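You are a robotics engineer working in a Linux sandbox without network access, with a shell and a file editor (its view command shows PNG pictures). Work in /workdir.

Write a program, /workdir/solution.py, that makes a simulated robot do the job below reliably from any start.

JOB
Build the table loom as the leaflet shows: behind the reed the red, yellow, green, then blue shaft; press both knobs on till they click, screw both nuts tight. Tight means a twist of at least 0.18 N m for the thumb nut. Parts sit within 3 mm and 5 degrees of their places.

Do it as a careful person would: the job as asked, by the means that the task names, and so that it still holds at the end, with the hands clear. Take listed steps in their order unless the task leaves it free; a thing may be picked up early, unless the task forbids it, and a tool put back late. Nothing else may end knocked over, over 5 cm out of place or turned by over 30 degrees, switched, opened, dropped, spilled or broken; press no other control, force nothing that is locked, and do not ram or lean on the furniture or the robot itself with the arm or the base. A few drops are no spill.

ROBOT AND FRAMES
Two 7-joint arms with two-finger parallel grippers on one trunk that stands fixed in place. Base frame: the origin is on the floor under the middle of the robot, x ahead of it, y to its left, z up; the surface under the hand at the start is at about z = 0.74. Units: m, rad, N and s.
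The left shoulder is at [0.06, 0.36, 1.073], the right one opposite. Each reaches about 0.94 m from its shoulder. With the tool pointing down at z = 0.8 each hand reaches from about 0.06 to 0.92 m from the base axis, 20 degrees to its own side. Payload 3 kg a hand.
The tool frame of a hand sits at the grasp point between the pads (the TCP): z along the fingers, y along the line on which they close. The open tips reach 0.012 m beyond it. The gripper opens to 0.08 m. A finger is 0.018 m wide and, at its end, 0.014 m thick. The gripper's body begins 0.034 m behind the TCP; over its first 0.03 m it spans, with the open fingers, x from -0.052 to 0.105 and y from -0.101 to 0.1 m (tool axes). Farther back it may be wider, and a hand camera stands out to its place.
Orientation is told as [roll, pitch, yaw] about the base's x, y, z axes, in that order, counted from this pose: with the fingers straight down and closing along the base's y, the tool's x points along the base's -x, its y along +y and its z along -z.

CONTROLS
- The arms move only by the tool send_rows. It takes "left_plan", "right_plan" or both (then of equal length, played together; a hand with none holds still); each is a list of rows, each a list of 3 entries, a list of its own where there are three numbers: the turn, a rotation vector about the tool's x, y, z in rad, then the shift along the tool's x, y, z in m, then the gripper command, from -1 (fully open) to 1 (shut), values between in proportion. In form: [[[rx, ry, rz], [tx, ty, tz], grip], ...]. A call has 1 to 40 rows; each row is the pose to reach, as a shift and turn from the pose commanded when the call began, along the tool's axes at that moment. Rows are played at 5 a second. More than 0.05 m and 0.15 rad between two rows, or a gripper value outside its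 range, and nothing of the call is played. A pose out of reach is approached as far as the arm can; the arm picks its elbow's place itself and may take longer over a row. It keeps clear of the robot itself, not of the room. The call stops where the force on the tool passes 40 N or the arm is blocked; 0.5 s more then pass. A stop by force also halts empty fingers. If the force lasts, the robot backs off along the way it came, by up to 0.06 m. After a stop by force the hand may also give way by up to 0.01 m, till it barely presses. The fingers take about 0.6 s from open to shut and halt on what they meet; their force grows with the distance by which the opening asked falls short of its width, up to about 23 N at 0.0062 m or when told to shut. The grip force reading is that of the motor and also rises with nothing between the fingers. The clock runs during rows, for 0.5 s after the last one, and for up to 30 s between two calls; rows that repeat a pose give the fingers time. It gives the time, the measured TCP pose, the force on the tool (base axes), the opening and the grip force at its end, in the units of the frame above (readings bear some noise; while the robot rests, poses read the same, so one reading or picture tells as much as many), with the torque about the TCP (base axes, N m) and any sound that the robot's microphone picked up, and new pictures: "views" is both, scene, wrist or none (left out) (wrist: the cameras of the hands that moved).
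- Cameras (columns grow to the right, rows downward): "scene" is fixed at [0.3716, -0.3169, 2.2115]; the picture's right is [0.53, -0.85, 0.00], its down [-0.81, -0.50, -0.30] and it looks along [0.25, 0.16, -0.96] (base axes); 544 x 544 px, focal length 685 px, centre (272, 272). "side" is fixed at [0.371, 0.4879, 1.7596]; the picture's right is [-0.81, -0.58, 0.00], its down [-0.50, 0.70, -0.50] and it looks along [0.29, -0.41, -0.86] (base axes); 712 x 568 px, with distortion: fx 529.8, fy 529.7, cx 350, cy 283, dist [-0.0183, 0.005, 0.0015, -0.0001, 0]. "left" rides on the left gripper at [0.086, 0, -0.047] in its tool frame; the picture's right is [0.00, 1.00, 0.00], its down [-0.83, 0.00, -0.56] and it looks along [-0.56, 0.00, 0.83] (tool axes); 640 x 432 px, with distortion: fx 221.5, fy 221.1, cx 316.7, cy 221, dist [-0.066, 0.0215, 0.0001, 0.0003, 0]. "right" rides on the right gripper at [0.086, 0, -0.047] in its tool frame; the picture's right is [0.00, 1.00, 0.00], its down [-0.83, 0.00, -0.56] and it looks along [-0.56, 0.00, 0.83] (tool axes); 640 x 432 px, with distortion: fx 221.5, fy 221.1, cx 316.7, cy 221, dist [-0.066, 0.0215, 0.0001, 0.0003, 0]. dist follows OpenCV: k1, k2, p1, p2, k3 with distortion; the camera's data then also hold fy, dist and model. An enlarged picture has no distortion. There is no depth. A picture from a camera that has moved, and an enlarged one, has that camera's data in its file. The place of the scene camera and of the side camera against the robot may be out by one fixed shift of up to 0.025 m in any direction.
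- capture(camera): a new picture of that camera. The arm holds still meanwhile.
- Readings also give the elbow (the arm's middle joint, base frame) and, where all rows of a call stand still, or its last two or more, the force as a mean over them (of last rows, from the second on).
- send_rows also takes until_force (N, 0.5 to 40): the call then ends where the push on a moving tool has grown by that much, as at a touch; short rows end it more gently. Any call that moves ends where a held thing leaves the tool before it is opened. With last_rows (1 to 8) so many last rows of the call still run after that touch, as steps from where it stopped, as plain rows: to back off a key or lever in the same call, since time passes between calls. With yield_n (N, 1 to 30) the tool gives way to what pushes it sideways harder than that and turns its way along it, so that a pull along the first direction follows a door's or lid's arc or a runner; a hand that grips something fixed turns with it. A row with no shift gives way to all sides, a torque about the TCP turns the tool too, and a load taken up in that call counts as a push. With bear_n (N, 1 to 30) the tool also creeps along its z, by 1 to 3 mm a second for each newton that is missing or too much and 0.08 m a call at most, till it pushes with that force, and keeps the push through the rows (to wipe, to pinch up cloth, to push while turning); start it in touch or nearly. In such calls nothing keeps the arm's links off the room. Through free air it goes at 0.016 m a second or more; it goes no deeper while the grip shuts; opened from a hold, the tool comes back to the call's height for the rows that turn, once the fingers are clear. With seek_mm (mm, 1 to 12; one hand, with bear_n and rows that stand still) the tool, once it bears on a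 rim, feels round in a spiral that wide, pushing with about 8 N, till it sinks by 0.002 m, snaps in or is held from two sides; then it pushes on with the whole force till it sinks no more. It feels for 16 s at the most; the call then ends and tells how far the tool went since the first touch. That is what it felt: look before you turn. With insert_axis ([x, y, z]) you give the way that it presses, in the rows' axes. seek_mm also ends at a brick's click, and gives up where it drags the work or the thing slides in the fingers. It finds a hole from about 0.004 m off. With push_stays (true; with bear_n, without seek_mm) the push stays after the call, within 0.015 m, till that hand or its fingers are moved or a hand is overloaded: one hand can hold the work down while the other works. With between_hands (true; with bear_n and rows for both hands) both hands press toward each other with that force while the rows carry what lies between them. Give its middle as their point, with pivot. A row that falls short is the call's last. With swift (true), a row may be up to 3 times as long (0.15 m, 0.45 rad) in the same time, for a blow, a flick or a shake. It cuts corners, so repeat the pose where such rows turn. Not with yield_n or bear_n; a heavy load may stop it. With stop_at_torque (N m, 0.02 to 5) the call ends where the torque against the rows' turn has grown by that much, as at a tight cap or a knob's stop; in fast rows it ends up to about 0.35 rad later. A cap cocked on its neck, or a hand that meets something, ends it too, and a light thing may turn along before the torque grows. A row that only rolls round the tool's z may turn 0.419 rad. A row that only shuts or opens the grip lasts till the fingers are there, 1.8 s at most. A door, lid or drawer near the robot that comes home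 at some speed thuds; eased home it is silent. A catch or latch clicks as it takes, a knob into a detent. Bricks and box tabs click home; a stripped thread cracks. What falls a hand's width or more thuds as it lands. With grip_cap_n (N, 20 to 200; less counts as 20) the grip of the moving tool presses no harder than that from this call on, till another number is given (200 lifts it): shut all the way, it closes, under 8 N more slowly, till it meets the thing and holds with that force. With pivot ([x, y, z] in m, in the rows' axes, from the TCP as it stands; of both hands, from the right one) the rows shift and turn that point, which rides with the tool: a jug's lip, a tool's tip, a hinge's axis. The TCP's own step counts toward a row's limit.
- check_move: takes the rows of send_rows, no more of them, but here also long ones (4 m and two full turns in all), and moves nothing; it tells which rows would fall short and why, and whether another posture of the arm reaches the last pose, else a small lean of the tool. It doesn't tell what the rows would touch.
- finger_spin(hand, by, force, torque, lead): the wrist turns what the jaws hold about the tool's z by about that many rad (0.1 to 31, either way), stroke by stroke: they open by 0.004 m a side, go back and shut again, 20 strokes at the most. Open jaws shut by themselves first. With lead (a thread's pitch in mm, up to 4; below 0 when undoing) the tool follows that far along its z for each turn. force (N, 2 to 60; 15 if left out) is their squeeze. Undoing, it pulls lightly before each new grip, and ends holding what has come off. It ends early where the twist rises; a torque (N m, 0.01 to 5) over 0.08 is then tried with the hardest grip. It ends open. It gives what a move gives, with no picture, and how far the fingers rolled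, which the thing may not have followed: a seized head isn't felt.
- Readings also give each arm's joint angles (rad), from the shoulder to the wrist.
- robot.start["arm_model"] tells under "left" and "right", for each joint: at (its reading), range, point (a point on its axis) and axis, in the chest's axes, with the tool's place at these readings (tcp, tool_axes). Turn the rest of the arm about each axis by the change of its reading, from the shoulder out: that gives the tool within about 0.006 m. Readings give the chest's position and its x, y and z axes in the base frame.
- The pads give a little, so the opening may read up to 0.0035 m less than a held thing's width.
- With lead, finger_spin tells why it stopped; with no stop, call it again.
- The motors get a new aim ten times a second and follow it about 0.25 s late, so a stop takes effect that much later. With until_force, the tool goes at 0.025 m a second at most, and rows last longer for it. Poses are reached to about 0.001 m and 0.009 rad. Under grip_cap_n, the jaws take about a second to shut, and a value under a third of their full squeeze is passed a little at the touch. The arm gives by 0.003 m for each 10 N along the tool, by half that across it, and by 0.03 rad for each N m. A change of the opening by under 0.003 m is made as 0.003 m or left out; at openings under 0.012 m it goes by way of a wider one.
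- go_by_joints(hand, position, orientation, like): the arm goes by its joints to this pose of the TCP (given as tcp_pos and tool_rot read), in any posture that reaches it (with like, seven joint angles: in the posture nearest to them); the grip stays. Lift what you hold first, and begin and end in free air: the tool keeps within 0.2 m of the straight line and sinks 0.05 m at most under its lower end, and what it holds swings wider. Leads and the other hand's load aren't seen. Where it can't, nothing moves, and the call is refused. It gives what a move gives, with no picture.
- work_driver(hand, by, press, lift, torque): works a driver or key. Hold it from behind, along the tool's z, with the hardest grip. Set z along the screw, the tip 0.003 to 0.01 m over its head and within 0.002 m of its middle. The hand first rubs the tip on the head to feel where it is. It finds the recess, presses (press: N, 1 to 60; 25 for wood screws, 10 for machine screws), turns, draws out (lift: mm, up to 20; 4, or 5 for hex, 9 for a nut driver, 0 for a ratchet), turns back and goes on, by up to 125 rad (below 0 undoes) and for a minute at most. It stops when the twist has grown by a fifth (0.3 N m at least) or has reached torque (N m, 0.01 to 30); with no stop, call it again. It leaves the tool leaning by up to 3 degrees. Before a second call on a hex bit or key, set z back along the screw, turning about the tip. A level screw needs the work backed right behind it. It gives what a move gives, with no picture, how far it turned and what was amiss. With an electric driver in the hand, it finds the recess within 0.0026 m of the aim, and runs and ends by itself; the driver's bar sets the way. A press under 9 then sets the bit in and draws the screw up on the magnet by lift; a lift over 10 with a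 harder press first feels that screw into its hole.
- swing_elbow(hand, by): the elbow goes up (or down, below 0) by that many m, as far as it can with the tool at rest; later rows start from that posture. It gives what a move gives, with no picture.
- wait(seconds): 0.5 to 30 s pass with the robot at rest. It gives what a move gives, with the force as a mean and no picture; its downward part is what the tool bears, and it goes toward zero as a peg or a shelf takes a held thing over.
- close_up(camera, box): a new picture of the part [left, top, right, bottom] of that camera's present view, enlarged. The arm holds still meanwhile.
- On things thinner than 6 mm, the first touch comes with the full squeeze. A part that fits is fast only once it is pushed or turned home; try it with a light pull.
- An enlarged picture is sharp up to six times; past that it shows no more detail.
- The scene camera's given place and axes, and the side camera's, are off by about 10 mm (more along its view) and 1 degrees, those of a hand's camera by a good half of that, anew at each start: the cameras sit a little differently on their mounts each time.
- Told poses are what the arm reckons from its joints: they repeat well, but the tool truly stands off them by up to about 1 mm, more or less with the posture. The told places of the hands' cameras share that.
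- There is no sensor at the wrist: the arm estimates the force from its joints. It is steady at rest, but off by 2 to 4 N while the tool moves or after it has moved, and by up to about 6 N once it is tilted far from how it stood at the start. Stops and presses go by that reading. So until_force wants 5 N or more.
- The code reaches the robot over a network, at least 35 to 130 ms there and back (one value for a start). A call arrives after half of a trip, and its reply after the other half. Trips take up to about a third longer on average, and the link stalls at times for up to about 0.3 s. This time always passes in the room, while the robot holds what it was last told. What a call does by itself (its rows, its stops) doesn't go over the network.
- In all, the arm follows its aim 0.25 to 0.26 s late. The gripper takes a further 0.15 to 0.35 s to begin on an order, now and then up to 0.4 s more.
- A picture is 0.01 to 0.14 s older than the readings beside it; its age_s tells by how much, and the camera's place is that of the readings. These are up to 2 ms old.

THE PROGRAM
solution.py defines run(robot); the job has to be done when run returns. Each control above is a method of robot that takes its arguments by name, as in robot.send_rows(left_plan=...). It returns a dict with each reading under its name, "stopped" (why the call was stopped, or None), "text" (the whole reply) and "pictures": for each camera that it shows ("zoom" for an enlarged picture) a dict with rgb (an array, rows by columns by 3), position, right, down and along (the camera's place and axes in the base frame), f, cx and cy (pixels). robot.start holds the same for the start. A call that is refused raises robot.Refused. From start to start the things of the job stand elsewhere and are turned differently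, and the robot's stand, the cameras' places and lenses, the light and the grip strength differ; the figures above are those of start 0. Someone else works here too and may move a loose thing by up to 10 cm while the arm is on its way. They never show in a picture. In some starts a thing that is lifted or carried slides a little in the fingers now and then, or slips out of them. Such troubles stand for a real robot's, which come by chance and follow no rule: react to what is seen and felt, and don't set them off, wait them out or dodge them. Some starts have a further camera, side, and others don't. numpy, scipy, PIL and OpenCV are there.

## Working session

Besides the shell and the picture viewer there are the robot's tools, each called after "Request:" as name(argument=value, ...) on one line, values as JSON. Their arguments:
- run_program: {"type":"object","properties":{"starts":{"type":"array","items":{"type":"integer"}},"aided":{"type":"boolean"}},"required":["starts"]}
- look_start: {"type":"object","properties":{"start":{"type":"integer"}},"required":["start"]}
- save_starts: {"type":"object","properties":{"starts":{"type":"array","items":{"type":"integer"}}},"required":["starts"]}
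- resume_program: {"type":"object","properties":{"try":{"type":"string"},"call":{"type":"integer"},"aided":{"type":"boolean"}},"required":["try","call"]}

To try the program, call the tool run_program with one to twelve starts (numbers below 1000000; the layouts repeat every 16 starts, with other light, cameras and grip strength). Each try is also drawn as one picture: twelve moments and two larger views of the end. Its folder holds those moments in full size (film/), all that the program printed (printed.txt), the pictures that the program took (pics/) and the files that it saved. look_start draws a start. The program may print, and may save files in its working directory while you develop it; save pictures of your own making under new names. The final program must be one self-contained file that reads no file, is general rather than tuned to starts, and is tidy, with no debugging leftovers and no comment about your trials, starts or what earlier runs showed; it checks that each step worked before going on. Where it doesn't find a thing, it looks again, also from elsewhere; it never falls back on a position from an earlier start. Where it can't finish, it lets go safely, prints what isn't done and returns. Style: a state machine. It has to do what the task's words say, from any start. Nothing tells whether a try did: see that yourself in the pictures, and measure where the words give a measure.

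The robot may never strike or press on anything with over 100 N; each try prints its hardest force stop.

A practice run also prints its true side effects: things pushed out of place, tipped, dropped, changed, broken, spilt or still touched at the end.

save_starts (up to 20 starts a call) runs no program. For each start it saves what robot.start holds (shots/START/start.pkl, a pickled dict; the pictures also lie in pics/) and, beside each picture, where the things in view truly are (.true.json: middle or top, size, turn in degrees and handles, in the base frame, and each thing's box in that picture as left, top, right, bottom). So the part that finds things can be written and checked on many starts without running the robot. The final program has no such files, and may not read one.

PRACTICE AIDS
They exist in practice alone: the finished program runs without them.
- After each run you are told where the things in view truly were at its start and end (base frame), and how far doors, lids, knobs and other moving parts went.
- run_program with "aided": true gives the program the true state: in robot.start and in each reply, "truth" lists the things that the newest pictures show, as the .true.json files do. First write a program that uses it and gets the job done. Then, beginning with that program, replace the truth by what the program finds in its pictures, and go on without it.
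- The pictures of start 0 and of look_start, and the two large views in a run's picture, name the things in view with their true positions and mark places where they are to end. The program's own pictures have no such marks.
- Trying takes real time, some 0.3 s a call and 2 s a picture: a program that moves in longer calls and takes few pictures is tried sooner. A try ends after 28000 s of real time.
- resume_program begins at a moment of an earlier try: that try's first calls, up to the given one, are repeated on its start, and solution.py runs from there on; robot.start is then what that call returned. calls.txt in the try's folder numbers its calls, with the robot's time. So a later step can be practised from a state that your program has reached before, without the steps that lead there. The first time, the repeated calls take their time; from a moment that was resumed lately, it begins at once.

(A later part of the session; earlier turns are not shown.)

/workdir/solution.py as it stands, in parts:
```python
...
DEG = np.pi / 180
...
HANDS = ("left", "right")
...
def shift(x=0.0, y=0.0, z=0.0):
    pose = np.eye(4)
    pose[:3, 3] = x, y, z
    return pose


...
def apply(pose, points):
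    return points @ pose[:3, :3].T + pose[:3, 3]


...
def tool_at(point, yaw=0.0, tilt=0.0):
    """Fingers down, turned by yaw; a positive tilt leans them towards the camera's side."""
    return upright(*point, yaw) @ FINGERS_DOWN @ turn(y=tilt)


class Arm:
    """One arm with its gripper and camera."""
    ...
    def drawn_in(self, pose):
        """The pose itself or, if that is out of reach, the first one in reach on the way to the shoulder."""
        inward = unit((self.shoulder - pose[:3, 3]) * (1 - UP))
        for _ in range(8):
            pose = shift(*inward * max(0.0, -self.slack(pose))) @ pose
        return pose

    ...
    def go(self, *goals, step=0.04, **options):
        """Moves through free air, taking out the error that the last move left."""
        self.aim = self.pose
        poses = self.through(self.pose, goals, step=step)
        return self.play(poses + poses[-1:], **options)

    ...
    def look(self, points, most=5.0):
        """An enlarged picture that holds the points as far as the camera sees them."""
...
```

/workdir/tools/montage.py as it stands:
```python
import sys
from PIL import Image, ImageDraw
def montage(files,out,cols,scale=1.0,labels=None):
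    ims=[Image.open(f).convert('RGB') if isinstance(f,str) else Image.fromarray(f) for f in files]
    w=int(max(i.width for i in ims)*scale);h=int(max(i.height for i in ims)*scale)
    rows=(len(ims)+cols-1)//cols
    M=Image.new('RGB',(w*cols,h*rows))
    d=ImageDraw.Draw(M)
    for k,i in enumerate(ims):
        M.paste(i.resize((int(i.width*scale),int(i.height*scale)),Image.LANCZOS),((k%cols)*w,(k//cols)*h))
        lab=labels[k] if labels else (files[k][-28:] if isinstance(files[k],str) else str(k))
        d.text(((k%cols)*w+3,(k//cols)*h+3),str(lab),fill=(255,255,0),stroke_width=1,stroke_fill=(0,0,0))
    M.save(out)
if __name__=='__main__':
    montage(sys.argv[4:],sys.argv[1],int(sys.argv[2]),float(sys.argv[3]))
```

Request:
run_program(starts=[4], aided=true)

```text
start 4: the program ran to its end; ended at 48 s after 30 calls; force stops 0; side effects: none; picture: runs/010_start4/film.png
truly, at the start (base frame, m): loom base middle [0.817, -0.155, 0.753], turned -85.0 degrees; loom side middle [0.815, 0.277, 0.79], turned -84.0 degrees; breast beam middle [0.84, 0.055, 0.753], turned 0.0 degrees; castle post middle [0.869, -0.579, 0.837], turned -81.0 degrees; loom side middle [0.852, 0.378, 0.79], turned -87.0 degrees; breast beam middle [0.78, 0.097, 0.753], turned 0.0 degrees; castle post middle [0.902, -0.688, 0.837], turned -67.0 degrees; cloth roller middle [0.588, -0.473, 0.761], turned 0.0 degrees; warp roller middle [0.662, -0.473, 0.761], turned 180.0 degrees; red heddle shaft middle [0.84, -0.44, 0.797], turned -90.0 degrees; yellow heddle shaft middle [0.756, -0.44, 0.797], turned -90.0 degrees; green heddle shaft middle [0.882, -0.44, 0.797], turned -90.0 degrees; blue heddle shaft middle [0.798, -0.44, 0.797], turned -90.0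 degrees; loom reed middle [0.924, -0.44, 0.812], turned -90.0 degrees; reed cap middle [0.812, 0.14, 0.752], turned -2.0 degrees; castle top middle [0.816, 0.202, 0.748], turned -1.0 degrees
truly, at the end (base frame, m): loom base middle [0.817, -0.155, 0.753], turned -85.0 degrees; loom side middle [0.815, 0.277, 0.79], turned -84.0 degrees; breast beam middle [0.84, 0.055, 0.753], turned 0.0 degrees; castle post middle [0.869, -0.579, 0.837], turned -81.0 degrees; loom side middle [0.852, 0.378, 0.79], turned -87.0 degrees; breast beam middle [0.78, 0.097, 0.753], turned 0.0 degrees; castle post middle [0.902, -0.688, 0.837], turned -67.0 degrees; cloth roller middle [0.588, -0.473, 0.761], turned 0.0 degrees; warp roller middle [0.662, -0.473, 0.761], turned 180.0 degrees; red heddle shaft middle [0.84, -0.44, 0.797], turned -90.0 degrees; yellow heddle shaft middle [0.756, -0.44, 0.797], turned -90.0 degrees; green heddle shaft middle [0.882, -0.44, 0.797], turned -90.0 degrees; blue heddle shaft middle [0.798, -0.44, 0.797], turned -90.0 degrees; loom reed middle [0.924, -0.44, 0.812], turned -90.0 degrees; reed cap middle [0.812, 0.14, 0.752], turned -2.0 degrees; castle top middle [0.816, 0.202, 0.748], turned -1.0 degrees
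None
None
None
None
None
None
None
None
None
None
None
None
```

```bash
cd /workdir && ls runs/010_start4 && python tools/montage.py tmp/a.png 4 0.62 runs/010_start4/pics/*zoom.png
```

```text
calls.txt
film
film.png
pics
printed.txt
solution.py
survey.pkl
```

View /workdir/tmp/a.png

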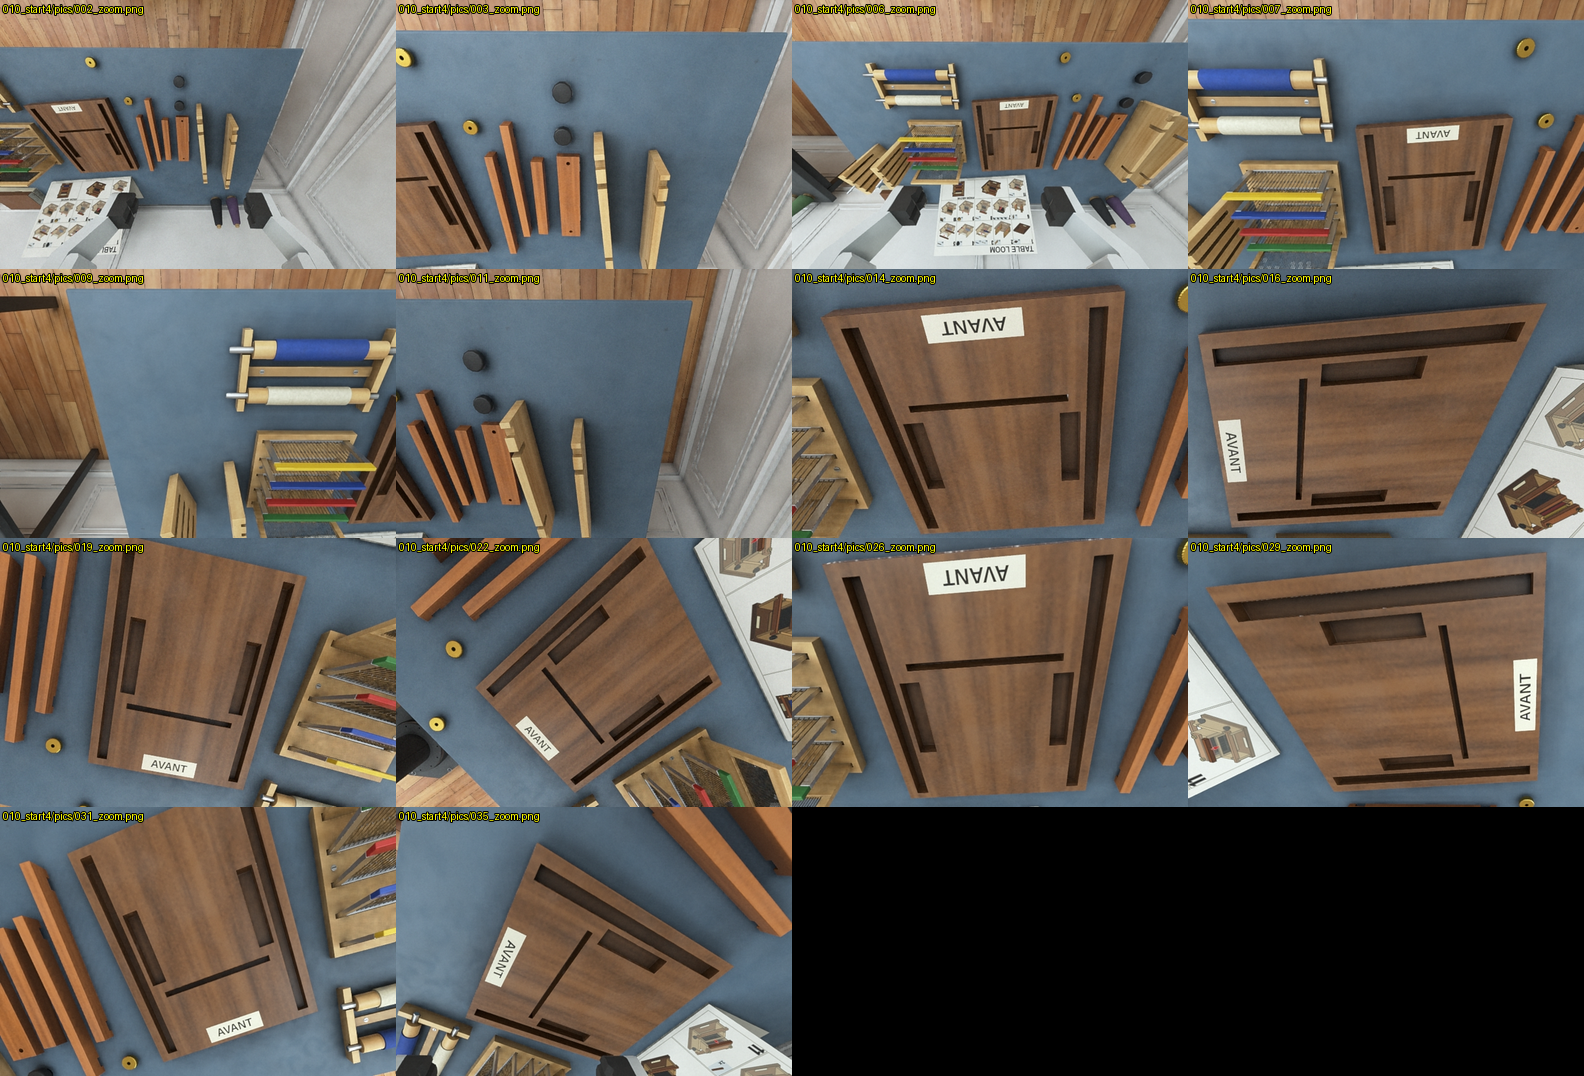

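```bash
cd /workdir && cat > dev/s1.py <<'EOF'
def run(robot):
    import pickle
    arms={h:Arm(robot,h) for h in HANDS}
    L,R=arms['left'],arms['right']
    truth=robot.start['truth']
    out=[]
    def shot(a,pts,tag):
        v=a.look(pts);out.append(dict(tag=tag,hand=a.name,tool=a.pose,width=a.width,pic=dict(rgb=v.rgb.astype(np.uint8),f=v.focal,cx=v.centre[0]+.5,cy=v.centre[1]+.5,position=v.told[:3,3],right=v.told[:3,0],down=v.told[:3,1],along=v.told[:3,2])))
    def area(y,w,xs=(0.49,1.02)): return [[x,y+s*w,0.74] for x in xs for s in (-1,1)]
    for a in (L,R):
        y=0.25*a.sign
        a.go(tool_at([0.6,y,1.13]))
        shot(a,area(y,0.7),'wide')
        shot(a,area(y,0.22),'near')
    base=[t for t in list(truth)+list(R.reply.get('truth',[])) if t['name']=='loom base']
    B=np.array(base[0]['centre']) if base else np.array([0.78,-0.05,0.753]);yb=B[1]
    box=apply(shift(*B),np.array([[s*.17,t*.16,0] for s in (-1,1) for t in (-1,1)]))
    for a,ys in ((L,(0.3,0.54)),(R,(-0.42,))):
        s=a.sign
        o=R if a is L else L
        o.go(tool_at([0.5,0.4*o.sign,1.1]))
        for p,yaw,tilt in (([-0.14,-0.03*s,1.0],60*s,0),([-0.1,0,1.0],0,0),([-0.1,0.04*s,1.0],-90*s,0),([-0.09,0.02*s,1.02],-175*s,22)):
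            G=a.drawn_in(tool_at([B[0]+p[0],yb+p[1],p[2]],yaw*DEG,tilt*DEG))
            a.go(G);shot(a,box,'cal')
        for y in ys:
            G=a.drawn_in(tool_at([0.72,yb+y,1.16],-180*DEG*s,28*DEG))
            a.go(G);shot(a,area(yb+y,0.2,(0.52,1.08)),'over')
        a.go(tool_at([0.6,yb+ys[-1],1.13]));shot(a,area(yb+ys[-1],0.22),'near')
    pickle.dump(dict(views=out,truth=robot.start['truth']),open('survey.pkl','wb'))
EOF
cat src/[1-4]*.py dev/s1.py > solution.py
```

```text
(no output)
```

Request:
run_program(starts=[16,33,50,67,84,101,118,135], aided=true)

```text
start 16: the program ran to its end; ended at 51 s after 36 calls; force stops 0; side effects: none; picture: runs/011_start16/film.png
truly, at the start (base frame, m): loom base middle [0.759, -0.05, 0.753], turned 84.0 degrees; loom side middle [0.719, 0.418, 0.79], turned -86.0 degrees; breast beam middle [0.791, 0.142, 0.753], turned -4.0 degrees; castle post middle [0.912, -0.471, 0.837], turned -110.0 degrees; loom side middle [0.891, 0.359, 0.79], turned -92.0 degrees; breast beam middle [0.789, 0.204, 0.753], turned -2.0 degrees; castle post middle [0.696, -0.546, 0.837], turned -75.0 degrees; cloth roller middle [0.588, -0.373, 0.761], turned 0.0 degrees; warp roller middle [0.662, -0.373, 0.761], turned 180.0 degrees; red heddle shaft middle [0.84, -0.34, 0.797], turned -90.0 degrees; yellow heddle shaft middle [0.756, -0.34, 0.797], turned -90.0 degrees; green heddle shaft middle [0.882, -0.34, 0.797], turned -90.0 degrees; blue heddle shaft middle [0.798, -0.34, 0.797], turned -90.0 degrees; loom reed middle [0.924, -0.34, 0.812], turned -90.0 degrees; reed cap middle [0.83, 0.264, 0.752], turned -8.0 degrees; castle top middle [0.723, 0.532, 0.748], turned -155.0 degrees
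truly, at the end (base frame, m): loom base middle [0.759, -0.05, 0.753], turned 84.0 degrees; loom side middle [0.719, 0.418, 0.79], turned -86.0 degrees; breast beam middle [0.791, 0.142, 0.753], turned -4.0 degrees; castle post middle [0.912, -0.471, 0.837], turned -110.0 degrees; loom side middle [0.891, 0.359, 0.79], turned -92.0 degrees; breast beam middle [0.789, 0.204, 0.753], turned -2.0 degrees; castle post middle [0.696, -0.546, 0.837], turned -75.0 degrees; cloth roller middle [0.588, -0.373, 0.761], turned 0.0 degrees; warp roller middle [0.662, -0.373, 0.761], turned 180.0 degrees; red heddle shaft middle [0.84, -0.34, 0.797], turned -90.0 degrees; yellow heddle shaft middle [0.756, -0.34, 0.797], turned -90.0 degrees; green heddle shaft middle [0.882, -0.34, 0.797], turned -90.0 degrees; blue heddle shaft middle [0.798, -0.34, 0.797], turned -90.0 degrees; loom reed middle [0.924, -0.34, 0.812], turned -90.0 degrees; reed cap middle [0.83, 0.264, 0.752], turned -8.0 degrees; castle top middle [0.723, 0.532, 0.748], turned -155.0 degrees

start 33: the program ran to its end; ended at 54 s after 36 calls; force stops 0; side effects: none; picture: runs/011_start33/film.png
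truly, at the start (base frame, m): loom base middle [0.784, -0.063, 0.753], turned -92.0 degrees; loom side middle [0.788, 0.372, 0.79], turned -92.0 degrees; breast beam middle [0.839, 0.122, 0.753], turned -175.0 degrees; castle post middle [0.906, -0.457, 0.837], turned -95.0 degrees; loom side middle [0.737, 0.483, 0.79], turned -85.0 degrees; breast beam middle [0.759, 0.174, 0.753], turned 4.0 degrees; castle post middle [0.867, -0.557, 0.837], turned -68.0 degrees; cloth roller middle [0.588, -0.373, 0.761], turned 0.0 degrees; warp roller middle [0.662, -0.373, 0.761], turned 180.0 degrees; red heddle shaft middle [0.84, -0.34, 0.797], turned -90.0 degrees; yellow heddle shaft middle [0.756, -0.34, 0.797], turned -90.0 degrees; green heddle shaft middle [0.882, -0.34, 0.797], turned -90.0 degrees; blue heddle shaft middle [0.798, -0.34, 0.797], turned -90.0 degrees; loom reed middle [0.924, -0.34, 0.812], turned -90.0 degrees; reed cap middle [0.813, 0.244, 0.752], turned -2.0 degrees; castle top middle [0.83, 0.307, 0.748], turned -4.0 degrees
truly, at the end (base frame, m): loom base middle [0.784, -0.063, 0.753], turned -92.0 degrees; loom side middle [0.788, 0.372, 0.79], turned -92.0 degrees; breast beam middle [0.839, 0.122, 0.753], turned -175.0 degrees; castle post middle [0.906, -0.457, 0.837], turned -95.0 degrees; loom side middle [0.737, 0.483, 0.79], turned -85.0 degrees; breast beam middle [0.759, 0.174, 0.753], turned 4.0 degrees; castle post middle [0.867, -0.557, 0.837], turned -68.0 degrees; cloth roller middle [0.588, -0.373, 0.761], turned 0.0 degrees; warp roller middle [0.662, -0.373, 0.761], turned 180.0 degrees; red heddle shaft middle [0.84, -0.34, 0.797], turned -90.0 degrees; yellow heddle shaft middle [0.756, -0.34, 0.797], turned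 -90.0 degrees; green heddle shaft middle [0.882, -0.34, 0.797], turned -90.0 degrees; blue heddle shaft middle [0.798, -0.34, 0.797], turned -90.0 degrees; loom reed middle [0.924, -0.34, 0.812], turned -90.0 degrees; reed cap middle [0.813, 0.244, 0.752], turned -2.0 degrees; castle top middle [0.83, 0.307, 0.748], turned -4.0 degrees

start 50: the program ran to its end; ended at 54 s after 36 calls; force stops 0; side effects: none; picture: runs/011_start50/film.png
truly, at the start (base frame, m): loom base middle [0.785, -0.146, 0.753], turned -89.0 degrees; loom side middle [0.895, 0.306, 0.79], turned -90.0 degrees; breast beam middle [0.796, 0.034, 0.753], turned 6.0 degrees; castle post middle [0.869, -0.566, 0.837], turned -78.0 degrees; loom side middle [0.836, 0.362, 0.79], turned -94.0 degrees; breast beam middle [0.778, 0.105, 0.753], turned 1.0 degrees; castle post middle [0.726, -0.643, 0.837], turned -80.0 degrees; cloth roller middle [0.588, -0.473, 0.761], turned 0.0 degrees; warp roller middle [0.662, -0.473, 0.761], turned 180.0 degrees; red heddle shaft middle [0.84, -0.44, 0.797], turned -90.0 degrees; yellow heddle shaft middle [0.756, -0.44, 0.797], turned -90.0 degrees; green heddle shaft middle [0.882, -0.44, 0.797], turned -90.0 degrees; blue heddle shaft middle [0.798, -0.44, 0.797], turned -90.0 degrees; loom reed middle [0.924, -0.44, 0.812], turned -90.0 degrees; reed cap middle [0.8, 0.15, 0.752], turned 1.0 degrees; castle top middle [0.796, 0.207, 0.748], turned 3.0 degrees
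truly, at the end (base frame, m): loom base middle [0.785, -0.146, 0.753], turned -89.0 degrees; loom side middle [0.895, 0.306, 0.79], turned -90.0 degrees; breast beam middle [0.796, 0.034, 0.753], turned 6.0 degrees; castle post middle [0.869, -0.566, 0.837], turned -78.0 degrees; loom side middle [0.836, 0.362, 0.79], turned -94.0 degrees; breast beam middle [0.778, 0.105, 0.753], turned 1.0 degrees; castle post middle [0.726, -0.643, 0.837], turned -80.0 degrees; cloth roller middle [0.588, -0.473, 0.761], turned 0.0 degrees; warp roller middle [0.662, -0.473, 0.761], turned 180.0 degrees; red heddle shaft middle [0.84, -0.44, 0.797], turned -90.0 degrees; yellow heddle shaft middle [0.756, -0.44, 0.797], turned -90.0 degrees; green heddle shaft middle [0.882, -0.44, 0.797], turned -90.0 degrees; blue heddle shaft middle [0.798, -0.44, 0.797], turned -90.0 degrees; loom reed middle [0.924, -0.44, 0.812], turned -90.0 degrees; reed cap middle [0.8, 0.15, 0.752], turned 1.0 degrees; castle top middle [0.796, 0.207, 0.748], turned 3.0 degrees

start 67: the program ran to its end; ended at 52 s after 36 calls; force stops 0; side effects: none; picture: runs/011_start67/film.png
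truly, at the start (base frame, m): loom base middle [0.824, -0.114, 0.753], turned -82.0 degrees; loom side middle [0.727, 0.331, 0.79], turned -94.0 degrees; breast beam middle [0.753, 0.081, 0.753], turned -3.0 degrees; castle post middle [0.776, -0.531, 0.837], turned -60.0 degrees; loom side middle [0.784, 0.452, 0.79], turned -107.0 degrees; breast beam middle [0.777, 0.139, 0.753], turned -1.0 degrees; castle post middle [0.934, -0.543, 0.837], turned -116.0 degrees; cloth roller middle [0.588, -0.423, 0.761], turned 0.0 degrees; warp roller middle [0.662, -0.423, 0.761], turned 180.0 degrees; red heddle shaft middle [0.84, -0.39, 0.797], turned -90.0 degrees; yellow heddle shaft middle [0.756, -0.39, 0.797], turned -90.0 degrees; green heddle shaft middle [0.882, -0.39, 0.797], turned -90.0 degrees; blue heddle shaft middle [0.798, -0.39, 0.797], turned -90.0 degrees; loom reed middle [0.924, -0.39, 0.812], turned -90.0 degrees; reed cap middle [0.801, 0.185, 0.752], turned 3.0 degrees; castle top middle [0.801, 0.255, 0.748], turned -3.0 degrees
truly, at the end (base frame, m): loom base middle [0.824, -0.114, 0.753], turned -82.0 degrees; loom side middle [0.727, 0.331, 0.79], turned -94.0 degrees; breast beam middle [0.753, 0.081, 0.753], turned -3.0 degrees; castle post middle [0.776, -0.531, 0.837], turned -60.0 degrees; loom side middle [0.784, 0.452, 0.79], turned -107.0 degrees; breast beam middle [0.777, 0.139, 0.753], turned -1.0 degrees; castle post middle [0.934, -0.543, 0.837], turned -116.0 degrees; cloth roller middle [0.588, -0.423, 0.761], turned 0.0 degrees; warp roller middle [0.662, -0.423, 0.761], turned 180.0 degrees; red heddle shaft middle [0.84, -0.39, 0.797], turned -90.0 degrees; yellow heddle shaft middle [0.756, -0.39, 0.797], turned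 -90.0 degrees; green heddle shaft middle [0.882, -0.39, 0.797], turned -90.0 degrees; blue heddle shaft middle [0.798, -0.39, 0.797], turned -90.0 degrees; loom reed middle [0.924, -0.39, 0.812], turned -90.0 degrees; reed cap middle [0.801, 0.185, 0.752], turned 3.0 degrees; castle top middle [0.801, 0.255, 0.748], turned -3.0 degrees

start 84: the program ran to its end; ended at 51 s after 36 calls; force stops 0; side effects: none; picture: runs/011_start84/film.png
truly, at the start (base frame, m): loom base middle [0.817, -0.155, 0.753], turned -85.0 degrees; loom side middle [0.815, 0.277, 0.79], turned -84.0 degrees; breast beam middle [0.84, 0.055, 0.753], turned 0.0 degrees; castle post middle [0.869, -0.579, 0.837], turned -81.0 degrees; loom side middle [0.852, 0.378, 0.79], turned -87.0 degrees; breast beam middle [0.78, 0.097, 0.753], turned 0.0 degrees; castle post middle [0.902, -0.688, 0.837], turned -67.0 degrees; cloth roller middle [0.588, -0.473, 0.761], turned 0.0 degrees; warp roller middle [0.662, -0.473, 0.761], turned 180.0 degrees; red heddle shaft middle [0.84, -0.44, 0.797], turned -90.0 degrees; yellow heddle shaft middle [0.756, -0.44, 0.797], turned -90.0 degrees; green heddle shaft middle [0.882, -0.44, 0.797], turned -90.0 degrees; blue heddle shaft middle [0.798, -0.44, 0.797], turned -90.0 degrees; loom reed middle [0.924, -0.44, 0.812], turned -90.0 degrees; reed cap middle [0.812, 0.14, 0.752], turned -2.0 degrees; castle top middle [0.816, 0.202, 0.748], turned -1.0 degrees
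truly, at the end (base frame, m): loom base middle [0.817, -0.155, 0.753], turned -85.0 degrees; loom side middle [0.815, 0.277, 0.79], turned -84.0 degrees; breast beam middle [0.84, 0.055, 0.753], turned 0.0 degrees; castle post middle [0.869, -0.579, 0.837], turned -81.0 degrees; loom side middle [0.852, 0.378, 0.79], turned -87.0 degrees; breast beam middle [0.78, 0.097, 0.753], turned 0.0 degrees; castle post middle [0.902, -0.688, 0.837], turned -67.0 degrees; cloth roller middle [0.588, -0.473, 0.761], turned 0.0 degrees; warp roller middle [0.662, -0.473, 0.761], turned 180.0 degrees; red heddle shaft middle [0.84, -0.44, 0.797], turned -90.0 degrees; yellow heddle shaft middle [0.756, -0.44, 0.797], turned -90.0 degrees; green heddle shaft middle [0.882, -0.44, 0.797], turned -90.0 degrees; blue heddle shaft middle [0.798, -0.44, 0.797], turned -90.0 degrees; loom reed middle [0.924, -0.44, 0.812], turned -90.0 degrees; reed cap middle [0.812, 0.14, 0.752], turned -2.0 degrees; castle top middle [0.816, 0.202, 0.748], turned -1.0 degrees

start 101: the program ran to its end; ended at 52 s after 36 calls; force stops 0; side effects: none; picture: runs/011_start101/film.png
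truly, at the start (base frame, m): loom base middle [0.731, -0.093, 0.753], turned -92.0 degrees; loom side middle [0.804, 0.346, 0.79], turned -84.0 degrees; breast beam middle [0.762, 0.09, 0.753], turned 2.0 degrees; castle post middle [0.916, -0.551, 0.837], turned -70.0 degrees; loom side middle [0.767, 0.404, 0.79], turned -93.0 degrees; breast beam middle [0.744, 0.141, 0.753], turned 3.0 degrees; castle post middle [0.753, -0.608, 0.837], turned -93.0 degrees; cloth roller middle [0.588, -0.423, 0.761], turned 0.0 degrees; warp roller middle [0.662, -0.423, 0.761], turned 180.0 degrees; red heddle shaft middle [0.84, -0.39, 0.797], turned -90.0 degrees; yellow heddle shaft middle [0.756, -0.39, 0.797], turned -90.0 degrees; green heddle shaft middle [0.882, -0.39, 0.797], turned -90.0 degrees; blue heddle shaft middle [0.798, -0.39, 0.797], turned -90.0 degrees; loom reed middle [0.924, -0.39, 0.812], turned -90.0 degrees; reed cap middle [0.854, 0.192, 0.752], turned -179.0 degrees; castle top middle [0.85, 0.266, 0.748], turned -171.0 degrees
truly, at the end (base frame, m): loom base middle [0.731, -0.093, 0.753], turned -92.0 degrees; loom side middle [0.804, 0.346, 0.79], turned -84.0 degrees; breast beam middle [0.762, 0.09, 0.753], turned 2.0 degrees; castle post middle [0.916, -0.551, 0.837], turned -70.0 degrees; loom side middle [0.767, 0.404, 0.79], turned -93.0 degrees; breast beam middle [0.744, 0.141, 0.753], turned 3.0 degrees; castle post middle [0.753, -0.608, 0.837], turned -93.0 degrees; cloth roller middle [0.588, -0.423, 0.761], turned 0.0 degrees; warp roller middle [0.662, -0.423, 0.761], turned 180.0 degrees; red heddle shaft middle [0.84, -0.39, 0.797], turned -90.0 degrees; yellow heddle shaft middle [0.756, -0.39, 0.797], turned -90.0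 degrees; green heddle shaft middle [0.882, -0.39, 0.797], turned -90.0 degrees; blue heddle shaft middle [0.798, -0.39, 0.797], turned -90.0 degrees; loom reed middle [0.924, -0.39, 0.812], turned -90.0 degrees; reed cap middle [0.854, 0.192, 0.752], turned -179.0 degrees; castle top middle [0.85, 0.266, 0.748], turned -171.0 degrees

start 118: the program ran to its end; ended at 56 s after 36 calls; force stops 0; side effects: none; picture: runs/011_start118/film.png
truly, at the start (base frame, m): loom base middle [0.794, -0.118, 0.753], turned -97.0 degrees; loom side middle [0.85, 0.336, 0.79], turned -94.0 degrees; breast beam middle [0.848, 0.071, 0.753], turned 4.0 degrees; castle post middle [0.912, -0.563, 0.837], turned -92.0 degrees; loom side middle [0.726, 0.427, 0.79], turned -73.0 degrees; breast beam middle [0.839, 0.153, 0.753], turned 5.0 degrees; castle post middle [0.684, -0.653, 0.837], turned -68.0 degrees; cloth roller middle [0.588, -0.423, 0.761], turned 0.0 degrees; warp roller middle [0.662, -0.423, 0.761], turned 180.0 degrees; red heddle shaft middle [0.84, -0.39, 0.797], turned -90.0 degrees; yellow heddle shaft middle [0.756, -0.39, 0.797], turned -90.0 degrees; green heddle shaft middle [0.882, -0.39, 0.797], turned -90.0 degrees; blue heddle shaft middle [0.798, -0.39, 0.797], turned -90.0 degrees; loom reed middle [0.924, -0.39, 0.812], turned -90.0 degrees; reed cap middle [0.835, 0.211, 0.752], turned 0.0 degrees; castle top middle [0.803, 0.264, 0.748], turned 0.0 degrees
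truly, at the end (base frame, m): loom base middle [0.794, -0.118, 0.753], turned -97.0 degrees; loom side middle [0.85, 0.336, 0.79], turned -94.0 degrees; breast beam middle [0.848, 0.071, 0.753], turned 4.0 degrees; castle post middle [0.912, -0.563, 0.837], turned -92.0 degrees; loom side middle [0.726, 0.427, 0.79], turned -73.0 degrees; breast beam middle [0.839, 0.153, 0.753], turned 5.0 degrees; castle post middle [0.684, -0.653, 0.837], turned -68.0 degrees; cloth roller middle [0.588, -0.423, 0.761], turned 0.0 degrees; warp roller middle [0.662, -0.423, 0.761], turned 180.0 degrees; red heddle shaft middle [0.84, -0.39, 0.797], turned -90.0 degrees; yellow heddle shaft middle [0.756, -0.39, 0.797], turned -90.0 degrees; green heddle shaft middle [0.882, -0.39, 0.797], turned -90.0 degrees; blue heddle shaft middle [0.798, -0.39, 0.797], turned -90.0 degrees; loom reed middle [0.924, -0.39, 0.812], turned -90.0 degrees; reed cap middle [0.835, 0.211, 0.752], turned 0.0 degrees; castle top middle [0.803, 0.264, 0.748], turned 0.0 degrees

start 135: the program ran to its end; ended at 55 s after 36 calls; force stops 0; side effects: none; picture: runs/011_start135/film.png
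truly, at the start (base frame, m): loom base middle [0.738, 0.031, 0.753], turned -89.0 degrees; loom side middle [0.803, 0.489, 0.79], turned -95.0 degrees; breast beam middle [0.808, 0.232, 0.753], turned -9.0 degrees; castle post middle [0.86, -0.38, 0.837], turned -103.0 degrees; loom side middle [0.87, 0.585, 0.79], turned -103.0 degrees; breast beam middle [0.753, 0.299, 0.753], turned -1.0 degrees; castle post middle [0.818, -0.508, 0.837], turned -63.0 degrees; cloth roller middle [0.588, -0.273, 0.761], turned 0.0 degrees; warp roller middle [0.662, -0.273, 0.761], turned 180.0 degrees; red heddle shaft middle [0.84, -0.24, 0.797], turned -90.0 degrees; yellow heddle shaft middle [0.756, -0.24, 0.797], turned -90.0 degrees; green heddle shaft middle [0.882, -0.24, 0.797], turned -90.0 degrees; blue heddle shaft middle [0.798, -0.24, 0.797], turned -90.0 degrees; loom reed middle [0.924, -0.24, 0.812], turned -90.0 degrees; reed cap middle [0.8, 0.35, 0.752], turned 1.0 degrees; castle top middle [0.704, 0.408, 0.748], turned -4.0 degrees
truly, at the end (base frame, m): loom base middle [0.738, 0.031, 0.753], turned -89.0 degrees; loom side middle [0.803, 0.489, 0.79], turned -95.0 degrees; breast beam middle [0.808, 0.232, 0.753], turned -9.0 degrees; castle post middle [0.86, -0.38, 0.837], turned -103.0 degrees; loom side middle [0.87, 0.585, 0.79], turned -103.0 degrees; breast beam middle [0.753, 0.299, 0.753], turned -1.0 degrees; castle post middle [0.818, -0.508, 0.837], turned -63.0 degrees; cloth roller middle [0.588, -0.273, 0.761], turned 0.0 degrees; warp roller middle [0.662, -0.273, 0.761], turned 180.0 degrees; red heddle shaft middle [0.84, -0.24, 0.797], turned -90.0 degrees; yellow heddle shaft middle [0.756, -0.24, 0.797], turned -90.0 degrees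; green heddle shaft middle [0.882, -0.24, 0.797], turned -90.0 degrees; blue heddle shaft middle [0.798, -0.24, 0.797], turned -90.0 degrees; loom reed middle [0.924, -0.24, 0.812], turned -90.0 degrees; reed cap middle [0.8, 0.35, 0.752], turned 1.0 degrees; castle top middle [0.704, 0.408, 0.748], turned -4.0 degrees
```

Request:
run_program(starts=[152,169,186,203,220,237,254,271], aided=true)

```text
start 152: the program ran to its end; ended at 53 s after 36 calls; force stops 0; side effects: none; picture: runs/012_start152/film.png
truly, at the start (base frame, m): loom base middle [0.741, 0.023, 0.753], turned -89.0 degrees; loom side middle [0.803, 0.503, 0.79], turned -83.0 degrees; breast beam middle [0.838, 0.227, 0.753], turned -179.0 degrees; castle post middle [0.933, -0.371, 0.837], turned -88.0 degrees; loom side middle [0.824, 0.576, 0.79], turned -86.0 degrees; breast beam middle [0.87, 0.271, 0.753], turned 2.0 degrees; castle post middle [0.841, -0.48, 0.837], turned -99.0 degrees; cloth roller middle [0.588, -0.273, 0.761], turned 0.0 degrees; warp roller middle [0.662, -0.273, 0.761], turned 180.0 degrees; red heddle shaft middle [0.84, -0.24, 0.797], turned -90.0 degrees; yellow heddle shaft middle [0.756, -0.24, 0.797], turned -90.0 degrees; green heddle shaft middle [0.882, -0.24, 0.797], turned -90.0 degrees; blue heddle shaft middle [0.798, -0.24, 0.797], turned -90.0 degrees; loom reed middle [0.924, -0.24, 0.812], turned -90.0 degrees; reed cap middle [0.873, 0.349, 0.752], turned -24.0 degrees; castle top middle [0.731, 0.438, 0.748], turned 1.0 degrees
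truly, at the end (base frame, m): loom base middle [0.741, 0.023, 0.753], turned -89.0 degrees; loom side middle [0.803, 0.503, 0.79], turned -83.0 degrees; breast beam middle [0.838, 0.227, 0.753], turned -179.0 degrees; castle post middle [0.933, -0.371, 0.837], turned -88.0 degrees; loom side middle [0.824, 0.576, 0.79], turned -86.0 degrees; breast beam middle [0.87, 0.271, 0.753], turned 2.0 degrees; castle post middle [0.841, -0.48, 0.837], turned -99.0 degrees; cloth roller middle [0.588, -0.273, 0.761], turned 0.0 degrees; warp roller middle [0.662, -0.273, 0.761], turned 180.0 degrees; red heddle shaft middle [0.84, -0.24, 0.797], turned -90.0 degrees; yellow heddle shaft middle [0.756, -0.24, 0.797], turned -90.0 degrees; green heddle shaft middle [0.882, -0.24, 0.797], turned -90.0 degrees; blue heddle shaft middle [0.798, -0.24, 0.797], turned -90.0 degrees; loom reed middle [0.924, -0.24, 0.812], turned -90.0 degrees; reed cap middle [0.873, 0.349, 0.752], turned -24.0 degrees; castle top middle [0.731, 0.438, 0.748], turned 1.0 degrees

start 169: the program ran to its end; ended at 55 s after 36 calls; force stops 0; side effects: none; picture: runs/012_start169/film.png
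truly, at the start (base frame, m): loom base middle [0.78, -0.1, 0.753], turned -90.0 degrees; loom side middle [0.851, 0.338, 0.79], turned -90.0 degrees; breast beam middle [0.683, 0.097, 0.753], turned -1.0 degrees; castle post middle [0.785, -0.529, 0.837], turned -109.0 degrees; loom side middle [0.824, 0.43, 0.79], turned -74.0 degrees; breast beam middle [0.776, 0.145, 0.753], turned 0.0 degrees; castle post middle [0.903, -0.601, 0.837], turned -103.0 degrees; cloth roller middle [0.588, -0.423, 0.761], turned 0.0 degrees; warp roller middle [0.662, -0.423, 0.761], turned 180.0 degrees; red heddle shaft middle [0.84, -0.39, 0.797], turned -90.0 degrees; yellow heddle shaft middle [0.756, -0.39, 0.797], turned -90.0 degrees; green heddle shaft middle [0.882, -0.39, 0.797], turned -90.0 degrees; blue heddle shaft middle [0.798, -0.39, 0.797], turned -90.0 degrees; loom reed middle [0.924, -0.39, 0.812], turned -90.0 degrees; reed cap middle [0.74, 0.19, 0.752], turned 177.0 degrees; castle top middle [0.845, 0.255, 0.748], turned -6.0 degrees
truly, at the end (base frame, m): loom base middle [0.78, -0.1, 0.753], turned -90.0 degrees; loom side middle [0.851, 0.338, 0.79], turned -90.0 degrees; breast beam middle [0.683, 0.097, 0.753], turned -1.0 degrees; castle post middle [0.785, -0.529, 0.837], turned -109.0 degrees; loom side middle [0.824, 0.43, 0.79], turned -74.0 degrees; breast beam middle [0.776, 0.145, 0.753], turned 0.0 degrees; castle post middle [0.903, -0.601, 0.837], turned -103.0 degrees; cloth roller middle [0.588, -0.423, 0.761], turned 0.0 degrees; warp roller middle [0.662, -0.423, 0.761], turned 180.0 degrees; red heddle shaft middle [0.84, -0.39, 0.797], turned -90.0 degrees; yellow heddle shaft middle [0.756, -0.39, 0.797], turned -90.0 degrees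; green heddle shaft middle [0.882, -0.39, 0.797], turned -90.0 degrees; blue heddle shaft middle [0.798, -0.39, 0.797], turned -90.0 degrees; loom reed middle [0.924, -0.39, 0.812], turned -90.0 degrees; reed cap middle [0.74, 0.19, 0.752], turned 177.0 degrees; castle top middle [0.845, 0.255, 0.748], turned -6.0 degrees

start 186: the program ran to its end; ended at 54 s after 36 calls; force stops 0; side effects: none; picture: runs/012_start186/film.png
truly, at the start (base frame, m): loom base middle [0.774, -0.046, 0.753], turned 83.0 degrees; loom side middle [0.753, 0.404, 0.79], turned -95.0 degrees; breast beam middle [0.818, 0.148, 0.753], turned -1.0 degrees; castle post middle [0.844, -0.466, 0.837], turned -96.0 degrees; loom side middle [0.735, 0.491, 0.79], turned -100.0 degrees; breast beam middle [0.818, 0.196, 0.753], turned 1.0 degrees; castle post middle [0.791, -0.6, 0.837], turned -96.0 degrees; cloth roller middle [0.588, -0.373, 0.761], turned 0.0 degrees; warp roller middle [0.662, -0.373, 0.761], turned 180.0 degrees; red heddle shaft middle [0.84, -0.34, 0.797], turned -90.0 degrees; yellow heddle shaft middle [0.756, -0.34, 0.797], turned -90.0 degrees; green heddle shaft middle [0.882, -0.34, 0.797], turned -90.0 degrees; blue heddle shaft middle [0.798, -0.34, 0.797], turned -90.0 degrees; loom reed middle [0.924, -0.34, 0.812], turned -90.0 degrees; reed cap middle [0.829, 0.256, 0.752], turned 4.0 degrees; castle top middle [0.792, 0.327, 0.748], turned 1.0 degrees
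truly, at the end (base frame, m): loom base middle [0.774, -0.046, 0.753], turned 83.0 degrees; loom side middle [0.753, 0.404, 0.79], turned -95.0 degrees; breast beam middle [0.818, 0.148, 0.753], turned -1.0 degrees; castle post middle [0.844, -0.466, 0.837], turned -96.0 degrees; loom side middle [0.735, 0.491, 0.79], turned -100.0 degrees; breast beam middle [0.818, 0.196, 0.753], turned 1.0 degrees; castle post middle [0.791, -0.6, 0.837], turned -96.0 degrees; cloth roller middle [0.588, -0.373, 0.761], turned 0.0 degrees; warp roller middle [0.662, -0.373, 0.761], turned 180.0 degrees; red heddle shaft middle [0.84, -0.34, 0.797], turned -90.0 degrees; yellow heddle shaft middle [0.756, -0.34, 0.797], turned -90.0 degrees; green heddle shaft middle [0.882, -0.34, 0.797], turned -90.0 degrees; blue heddle shaft middle [0.798, -0.34, 0.797], turned -90.0 degrees; loom reed middle [0.924, -0.34, 0.812], turned -90.0 degrees; reed cap middle [0.829, 0.256, 0.752], turned 4.0 degrees; castle top middle [0.792, 0.327, 0.748], turned 1.0 degrees

start 203: the program ran to its end; ended at 52 s after 36 calls; force stops 0; side effects: none; picture: runs/012_start203/film.png
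truly, at the start (base frame, m): loom base middle [0.799, -0.065, 0.753], turned -97.0 degrees; loom side middle [0.805, 0.394, 0.79], turned -81.0 degrees; breast beam middle [0.72, 0.131, 0.753], turned 174.0 degrees; castle post middle [0.871, -0.505, 0.837], turned -77.0 degrees; loom side middle [0.848, 0.48, 0.79], turned -92.0 degrees; breast beam middle [0.841, 0.187, 0.753], turned -4.0 degrees; castle post middle [0.691, -0.555, 0.837], turned -109.0 degrees; cloth roller middle [0.588, -0.373, 0.761], turned 0.0 degrees; warp roller middle [0.662, -0.373, 0.761], turned 180.0 degrees; red heddle shaft middle [0.84, -0.34, 0.797], turned -90.0 degrees; yellow heddle shaft middle [0.756, -0.34, 0.797], turned -90.0 degrees; green heddle shaft middle [0.882, -0.34, 0.797], turned -90.0 degrees; blue heddle shaft middle [0.798, -0.34, 0.797], turned -90.0 degrees; loom reed middle [0.924, -0.34, 0.812], turned -90.0 degrees; reed cap middle [0.773, 0.25, 0.752], turned 2.0 degrees; castle top middle [0.826, 0.312, 0.748], turned -5.0 degrees
truly, at the end (base frame, m): loom base middle [0.799, -0.065, 0.753], turned -97.0 degrees; loom side middle [0.805, 0.394, 0.79], turned -81.0 degrees; breast beam middle [0.72, 0.131, 0.753], turned 174.0 degrees; castle post middle [0.871, -0.505, 0.837], turned -77.0 degrees; loom side middle [0.848, 0.48, 0.79], turned -92.0 degrees; breast beam middle [0.841, 0.187, 0.753], turned -4.0 degrees; castle post middle [0.691, -0.555, 0.837], turned -109.0 degrees; cloth roller middle [0.588, -0.373, 0.761], turned 0.0 degrees; warp roller middle [0.662, -0.373, 0.761], turned 180.0 degrees; red heddle shaft middle [0.84, -0.34, 0.797], turned -90.0 degrees; yellow heddle shaft middle [0.756, -0.34, 0.797], turned -90.0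 degrees; green heddle shaft middle [0.882, -0.34, 0.797], turned -90.0 degrees; blue heddle shaft middle [0.798, -0.34, 0.797], turned -90.0 degrees; loom reed middle [0.924, -0.34, 0.812], turned -90.0 degrees; reed cap middle [0.773, 0.25, 0.752], turned 2.0 degrees; castle top middle [0.826, 0.312, 0.748], turned -5.0 degrees

start 220: the program ran to its end; ended at 53 s after 36 calls; force stops 0; side effects: none; picture: runs/012_start220/film.png
truly, at the start (base frame, m): loom base middle [0.75, 0.01, 0.753], turned -94.0 degrees; loom side middle [0.82, 0.453, 0.79], turned -94.0 degrees; breast beam middle [0.775, 0.192, 0.753], turned -4.0 degrees; castle post middle [0.862, -0.42, 0.837], turned -111.0 degrees; loom side middle [0.843, 0.532, 0.79], turned -86.0 degrees; breast beam middle [0.824, 0.243, 0.753], turned -1.0 degrees; castle post middle [0.718, -0.512, 0.837], turned -117.0 degrees; cloth roller middle [0.588, -0.323, 0.761], turned 0.0 degrees; warp roller middle [0.662, -0.323, 0.761], turned 180.0 degrees; red heddle shaft middle [0.84, -0.29, 0.797], turned -90.0 degrees; yellow heddle shaft middle [0.756, -0.29, 0.797], turned -90.0 degrees; green heddle shaft middle [0.882, -0.29, 0.797], turned -90.0 degrees; blue heddle shaft middle [0.798, -0.29, 0.797], turned -90.0 degrees; loom reed middle [0.924, -0.29, 0.812], turned -90.0 degrees; reed cap middle [0.843, 0.308, 0.752], turned 1.0 degrees; castle top middle [0.848, 0.366, 0.748], turned 178.0 degrees
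truly, at the end (base frame, m): loom base middle [0.75, 0.01, 0.753], turned -94.0 degrees; loom side middle [0.82, 0.453, 0.79], turned -94.0 degrees; breast beam middle [0.775, 0.192, 0.753], turned -4.0 degrees; castle post middle [0.862, -0.42, 0.837], turned -111.0 degrees; loom side middle [0.843, 0.532, 0.79], turned -86.0 degrees; breast beam middle [0.824, 0.243, 0.753], turned -1.0 degrees; castle post middle [0.718, -0.512, 0.837], turned -117.0 degrees; cloth roller middle [0.588, -0.323, 0.761], turned 0.0 degrees; warp roller middle [0.662, -0.323, 0.761], turned 180.0 degrees; red heddle shaft middle [0.84, -0.29, 0.797], turned -90.0 degrees; yellow heddle shaft middle [0.756, -0.29, 0.797], turned -90.0 degrees; green heddle shaft middle [0.882, -0.29, 0.797], turned -90.0 degrees; blue heddle shaft middle [0.798, -0.29, 0.797], turned -90.0 degrees; loom reed middle [0.924, -0.29, 0.812], turned -90.0 degrees; reed cap middle [0.843, 0.308, 0.752], turned 1.0 degrees; castle top middle [0.848, 0.366, 0.748], turned 178.0 degrees

start 237: the program ran to its end; ended at 52 s after 36 calls; force stops 0; side effects: none; picture: runs/012_start237/film.png
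truly, at the start (base frame, m): loom base middle [0.811, -0.046, 0.753], turned -95.0 degrees; loom side middle [0.788, 0.407, 0.79], turned -98.0 degrees; breast beam middle [0.825, 0.148, 0.753], turned 1.0 degrees; castle post middle [0.81, -0.484, 0.837], turned -125.0 degrees; loom side middle [0.826, 0.502, 0.79], turned -79.0 degrees; breast beam middle [0.787, 0.194, 0.753], turned -4.0 degrees; castle post middle [0.803, -0.573, 0.837], turned -67.0 degrees; cloth roller middle [0.588, -0.373, 0.761], turned 0.0 degrees; warp roller middle [0.662, -0.373, 0.761], turned 180.0 degrees; red heddle shaft middle [0.84, -0.34, 0.797], turned -90.0 degrees; yellow heddle shaft middle [0.756, -0.34, 0.797], turned -90.0 degrees; green heddle shaft middle [0.882, -0.34, 0.797], turned -90.0 degrees; blue heddle shaft middle [0.798, -0.34, 0.797], turned -90.0 degrees; loom reed middle [0.924, -0.34, 0.812], turned -90.0 degrees; reed cap middle [0.824, 0.255, 0.752], turned 3.0 degrees; castle top middle [0.78, 0.319, 0.748], turned -6.0 degrees
truly, at the end (base frame, m): loom base middle [0.811, -0.046, 0.753], turned -95.0 degrees; loom side middle [0.788, 0.407, 0.79], turned -98.0 degrees; breast beam middle [0.825, 0.148, 0.753], turned 1.0 degrees; castle post middle [0.81, -0.484, 0.837], turned -125.0 degrees; loom side middle [0.826, 0.502, 0.79], turned -79.0 degrees; breast beam middle [0.787, 0.194, 0.753], turned -4.0 degrees; castle post middle [0.803, -0.573, 0.837], turned -67.0 degrees; cloth roller middle [0.588, -0.373, 0.761], turned 0.0 degrees; warp roller middle [0.662, -0.373, 0.761], turned 180.0 degrees; red heddle shaft middle [0.84, -0.34, 0.797], turned -90.0 degrees; yellow heddle shaft middle [0.756, -0.34, 0.797], turned -90.0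 degrees; green heddle shaft middle [0.882, -0.34, 0.797], turned -90.0 degrees; blue heddle shaft middle [0.798, -0.34, 0.797], turned -90.0 degrees; loom reed middle [0.924, -0.34, 0.812], turned -90.0 degrees; reed cap middle [0.824, 0.255, 0.752], turned 3.0 degrees; castle top middle [0.78, 0.319, 0.748], turned -6.0 degrees

start 254: the program ran to its end; ended at 53 s after 36 calls; force stops 0; side effects: none; picture: runs/012_start254/film.png
truly, at the start (base frame, m): loom base middle [0.805, -0.059, 0.753], turned -99.0 degrees; loom side middle [0.694, 0.405, 0.79], turned -82.0 degrees; breast beam middle [0.763, 0.132, 0.753], turned 2.0 degrees; castle post middle [0.839, -0.493, 0.837], turned -89.0 degrees; loom side middle [0.788, 0.465, 0.79], turned -92.0 degrees; breast beam middle [0.818, 0.196, 0.753], turned -4.0 degrees; castle post middle [0.693, -0.592, 0.837], turned -101.0 degrees; cloth roller middle [0.588, -0.373, 0.761], turned 0.0 degrees; warp roller middle [0.662, -0.373, 0.761], turned 180.0 degrees; red heddle shaft middle [0.84, -0.34, 0.797], turned -90.0 degrees; yellow heddle shaft middle [0.756, -0.34, 0.797], turned -90.0 degrees; green heddle shaft middle [0.882, -0.34, 0.797], turned -90.0 degrees; blue heddle shaft middle [0.798, -0.34, 0.797], turned -90.0 degrees; loom reed middle [0.924, -0.34, 0.812], turned -90.0 degrees; reed cap middle [0.8, 0.25, 0.752], turned 1.0 degrees; castle top middle [0.788, 0.305, 0.748], turned -3.0 degrees
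truly, at the end (base frame, m): loom base middle [0.805, -0.059, 0.753], turned -99.0 degrees; loom side middle [0.694, 0.405, 0.79], turned -82.0 degrees; breast beam middle [0.763, 0.132, 0.753], turned 2.0 degrees; castle post middle [0.839, -0.493, 0.837], turned -89.0 degrees; loom side middle [0.788, 0.465, 0.79], turned -92.0 degrees; breast beam middle [0.818, 0.196, 0.753], turned -4.0 degrees; castle post middle [0.693, -0.592, 0.837], turned -101.0 degrees; cloth roller middle [0.588, -0.373, 0.761], turned 0.0 degrees; warp roller middle [0.662, -0.373, 0.761], turned 180.0 degrees; red heddle shaft middle [0.84, -0.34, 0.797], turned -90.0 degrees; yellow heddle shaft middle [0.756, -0.34, 0.797], turned -90.0 degrees; green heddle shaft middle [0.882, -0.34, 0.797], turned -90.0 degrees; blue heddle shaft middle [0.798, -0.34, 0.797], turned -90.0 degrees; loom reed middle [0.924, -0.34, 0.812], turned -90.0 degrees; reed cap middle [0.8, 0.25, 0.752], turned 1.0 degrees; castle top middle [0.788, 0.305, 0.748], turned -3.0 degrees

start 271: the program ran to its end; ended at 54 s after 36 calls; force stops 0; side effects: none; picture: runs/012_start271/film.png
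truly, at the start (base frame, m): loom base middle [0.754, -0.08, 0.753], turned -92.0 degrees; loom side middle [0.849, 0.399, 0.79], turned -88.0 degrees; breast beam middle [0.759, 0.114, 0.753], turned 5.0 degrees; castle post middle [0.865, -0.476, 0.837], turned -66.0 degrees; loom side middle [0.813, 0.447, 0.79], turned -87.0 degrees; breast beam middle [0.836, 0.198, 0.753], turned 5.0 degrees; castle post middle [0.919, -0.562, 0.837], turned -56.0 degrees; cloth roller middle [0.588, -0.373, 0.761], turned 0.0 degrees; warp roller middle [0.662, -0.373, 0.761], turned 180.0 degrees; red heddle shaft middle [0.84, -0.34, 0.797], turned -90.0 degrees; yellow heddle shaft middle [0.756, -0.34, 0.797], turned -90.0 degrees; green heddle shaft middle [0.882, -0.34, 0.797], turned -90.0 degrees; blue heddle shaft middle [0.798, -0.34, 0.797], turned -90.0 degrees; loom reed middle [0.924, -0.34, 0.812], turned -90.0 degrees; reed cap middle [0.81, 0.253, 0.752], turned -4.0 degrees; castle top middle [0.9, 0.315, 0.748], turned -1.0 degrees
truly, at the end (base frame, m): loom base middle [0.754, -0.08, 0.753], turned -92.0 degrees; loom side middle [0.849, 0.399, 0.79], turned -88.0 degrees; breast beam middle [0.759, 0.114, 0.753], turned 5.0 degrees; castle post middle [0.865, -0.476, 0.837], turned -66.0 degrees; loom side middle [0.813, 0.447, 0.79], turned -87.0 degrees; breast beam middle [0.836, 0.198, 0.753], turned 5.0 degrees; castle post middle [0.919, -0.562, 0.837], turned -56.0 degrees; cloth roller middle [0.588, -0.373, 0.761], turned 0.0 degrees; warp roller middle [0.662, -0.373, 0.761], turned 180.0 degrees; red heddle shaft middle [0.84, -0.34, 0.797], turned -90.0 degrees; yellow heddle shaft middle [0.756, -0.34, 0.797], turned -90.0 degrees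; green heddle shaft middle [0.882, -0.34, 0.797], turned -90.0 degrees; blue heddle shaft middle [0.798, -0.34, 0.797], turned -90.0 degrees; loom reed middle [0.924, -0.34, 0.812], turned -90.0 degrees; reed cap middle [0.81, 0.253, 0.752], turned -4.0 degrees; castle top middle [0.9, 0.315, 0.748], turned -1.0 degrees
```

```bash
cd /workdir
ls -d runs/011_* runs/012_* | wc -l; python tools/montage.py tmp/a.png 4 0.62 runs/011_start16/pics/*zoom.png | head
```

```text
16
```

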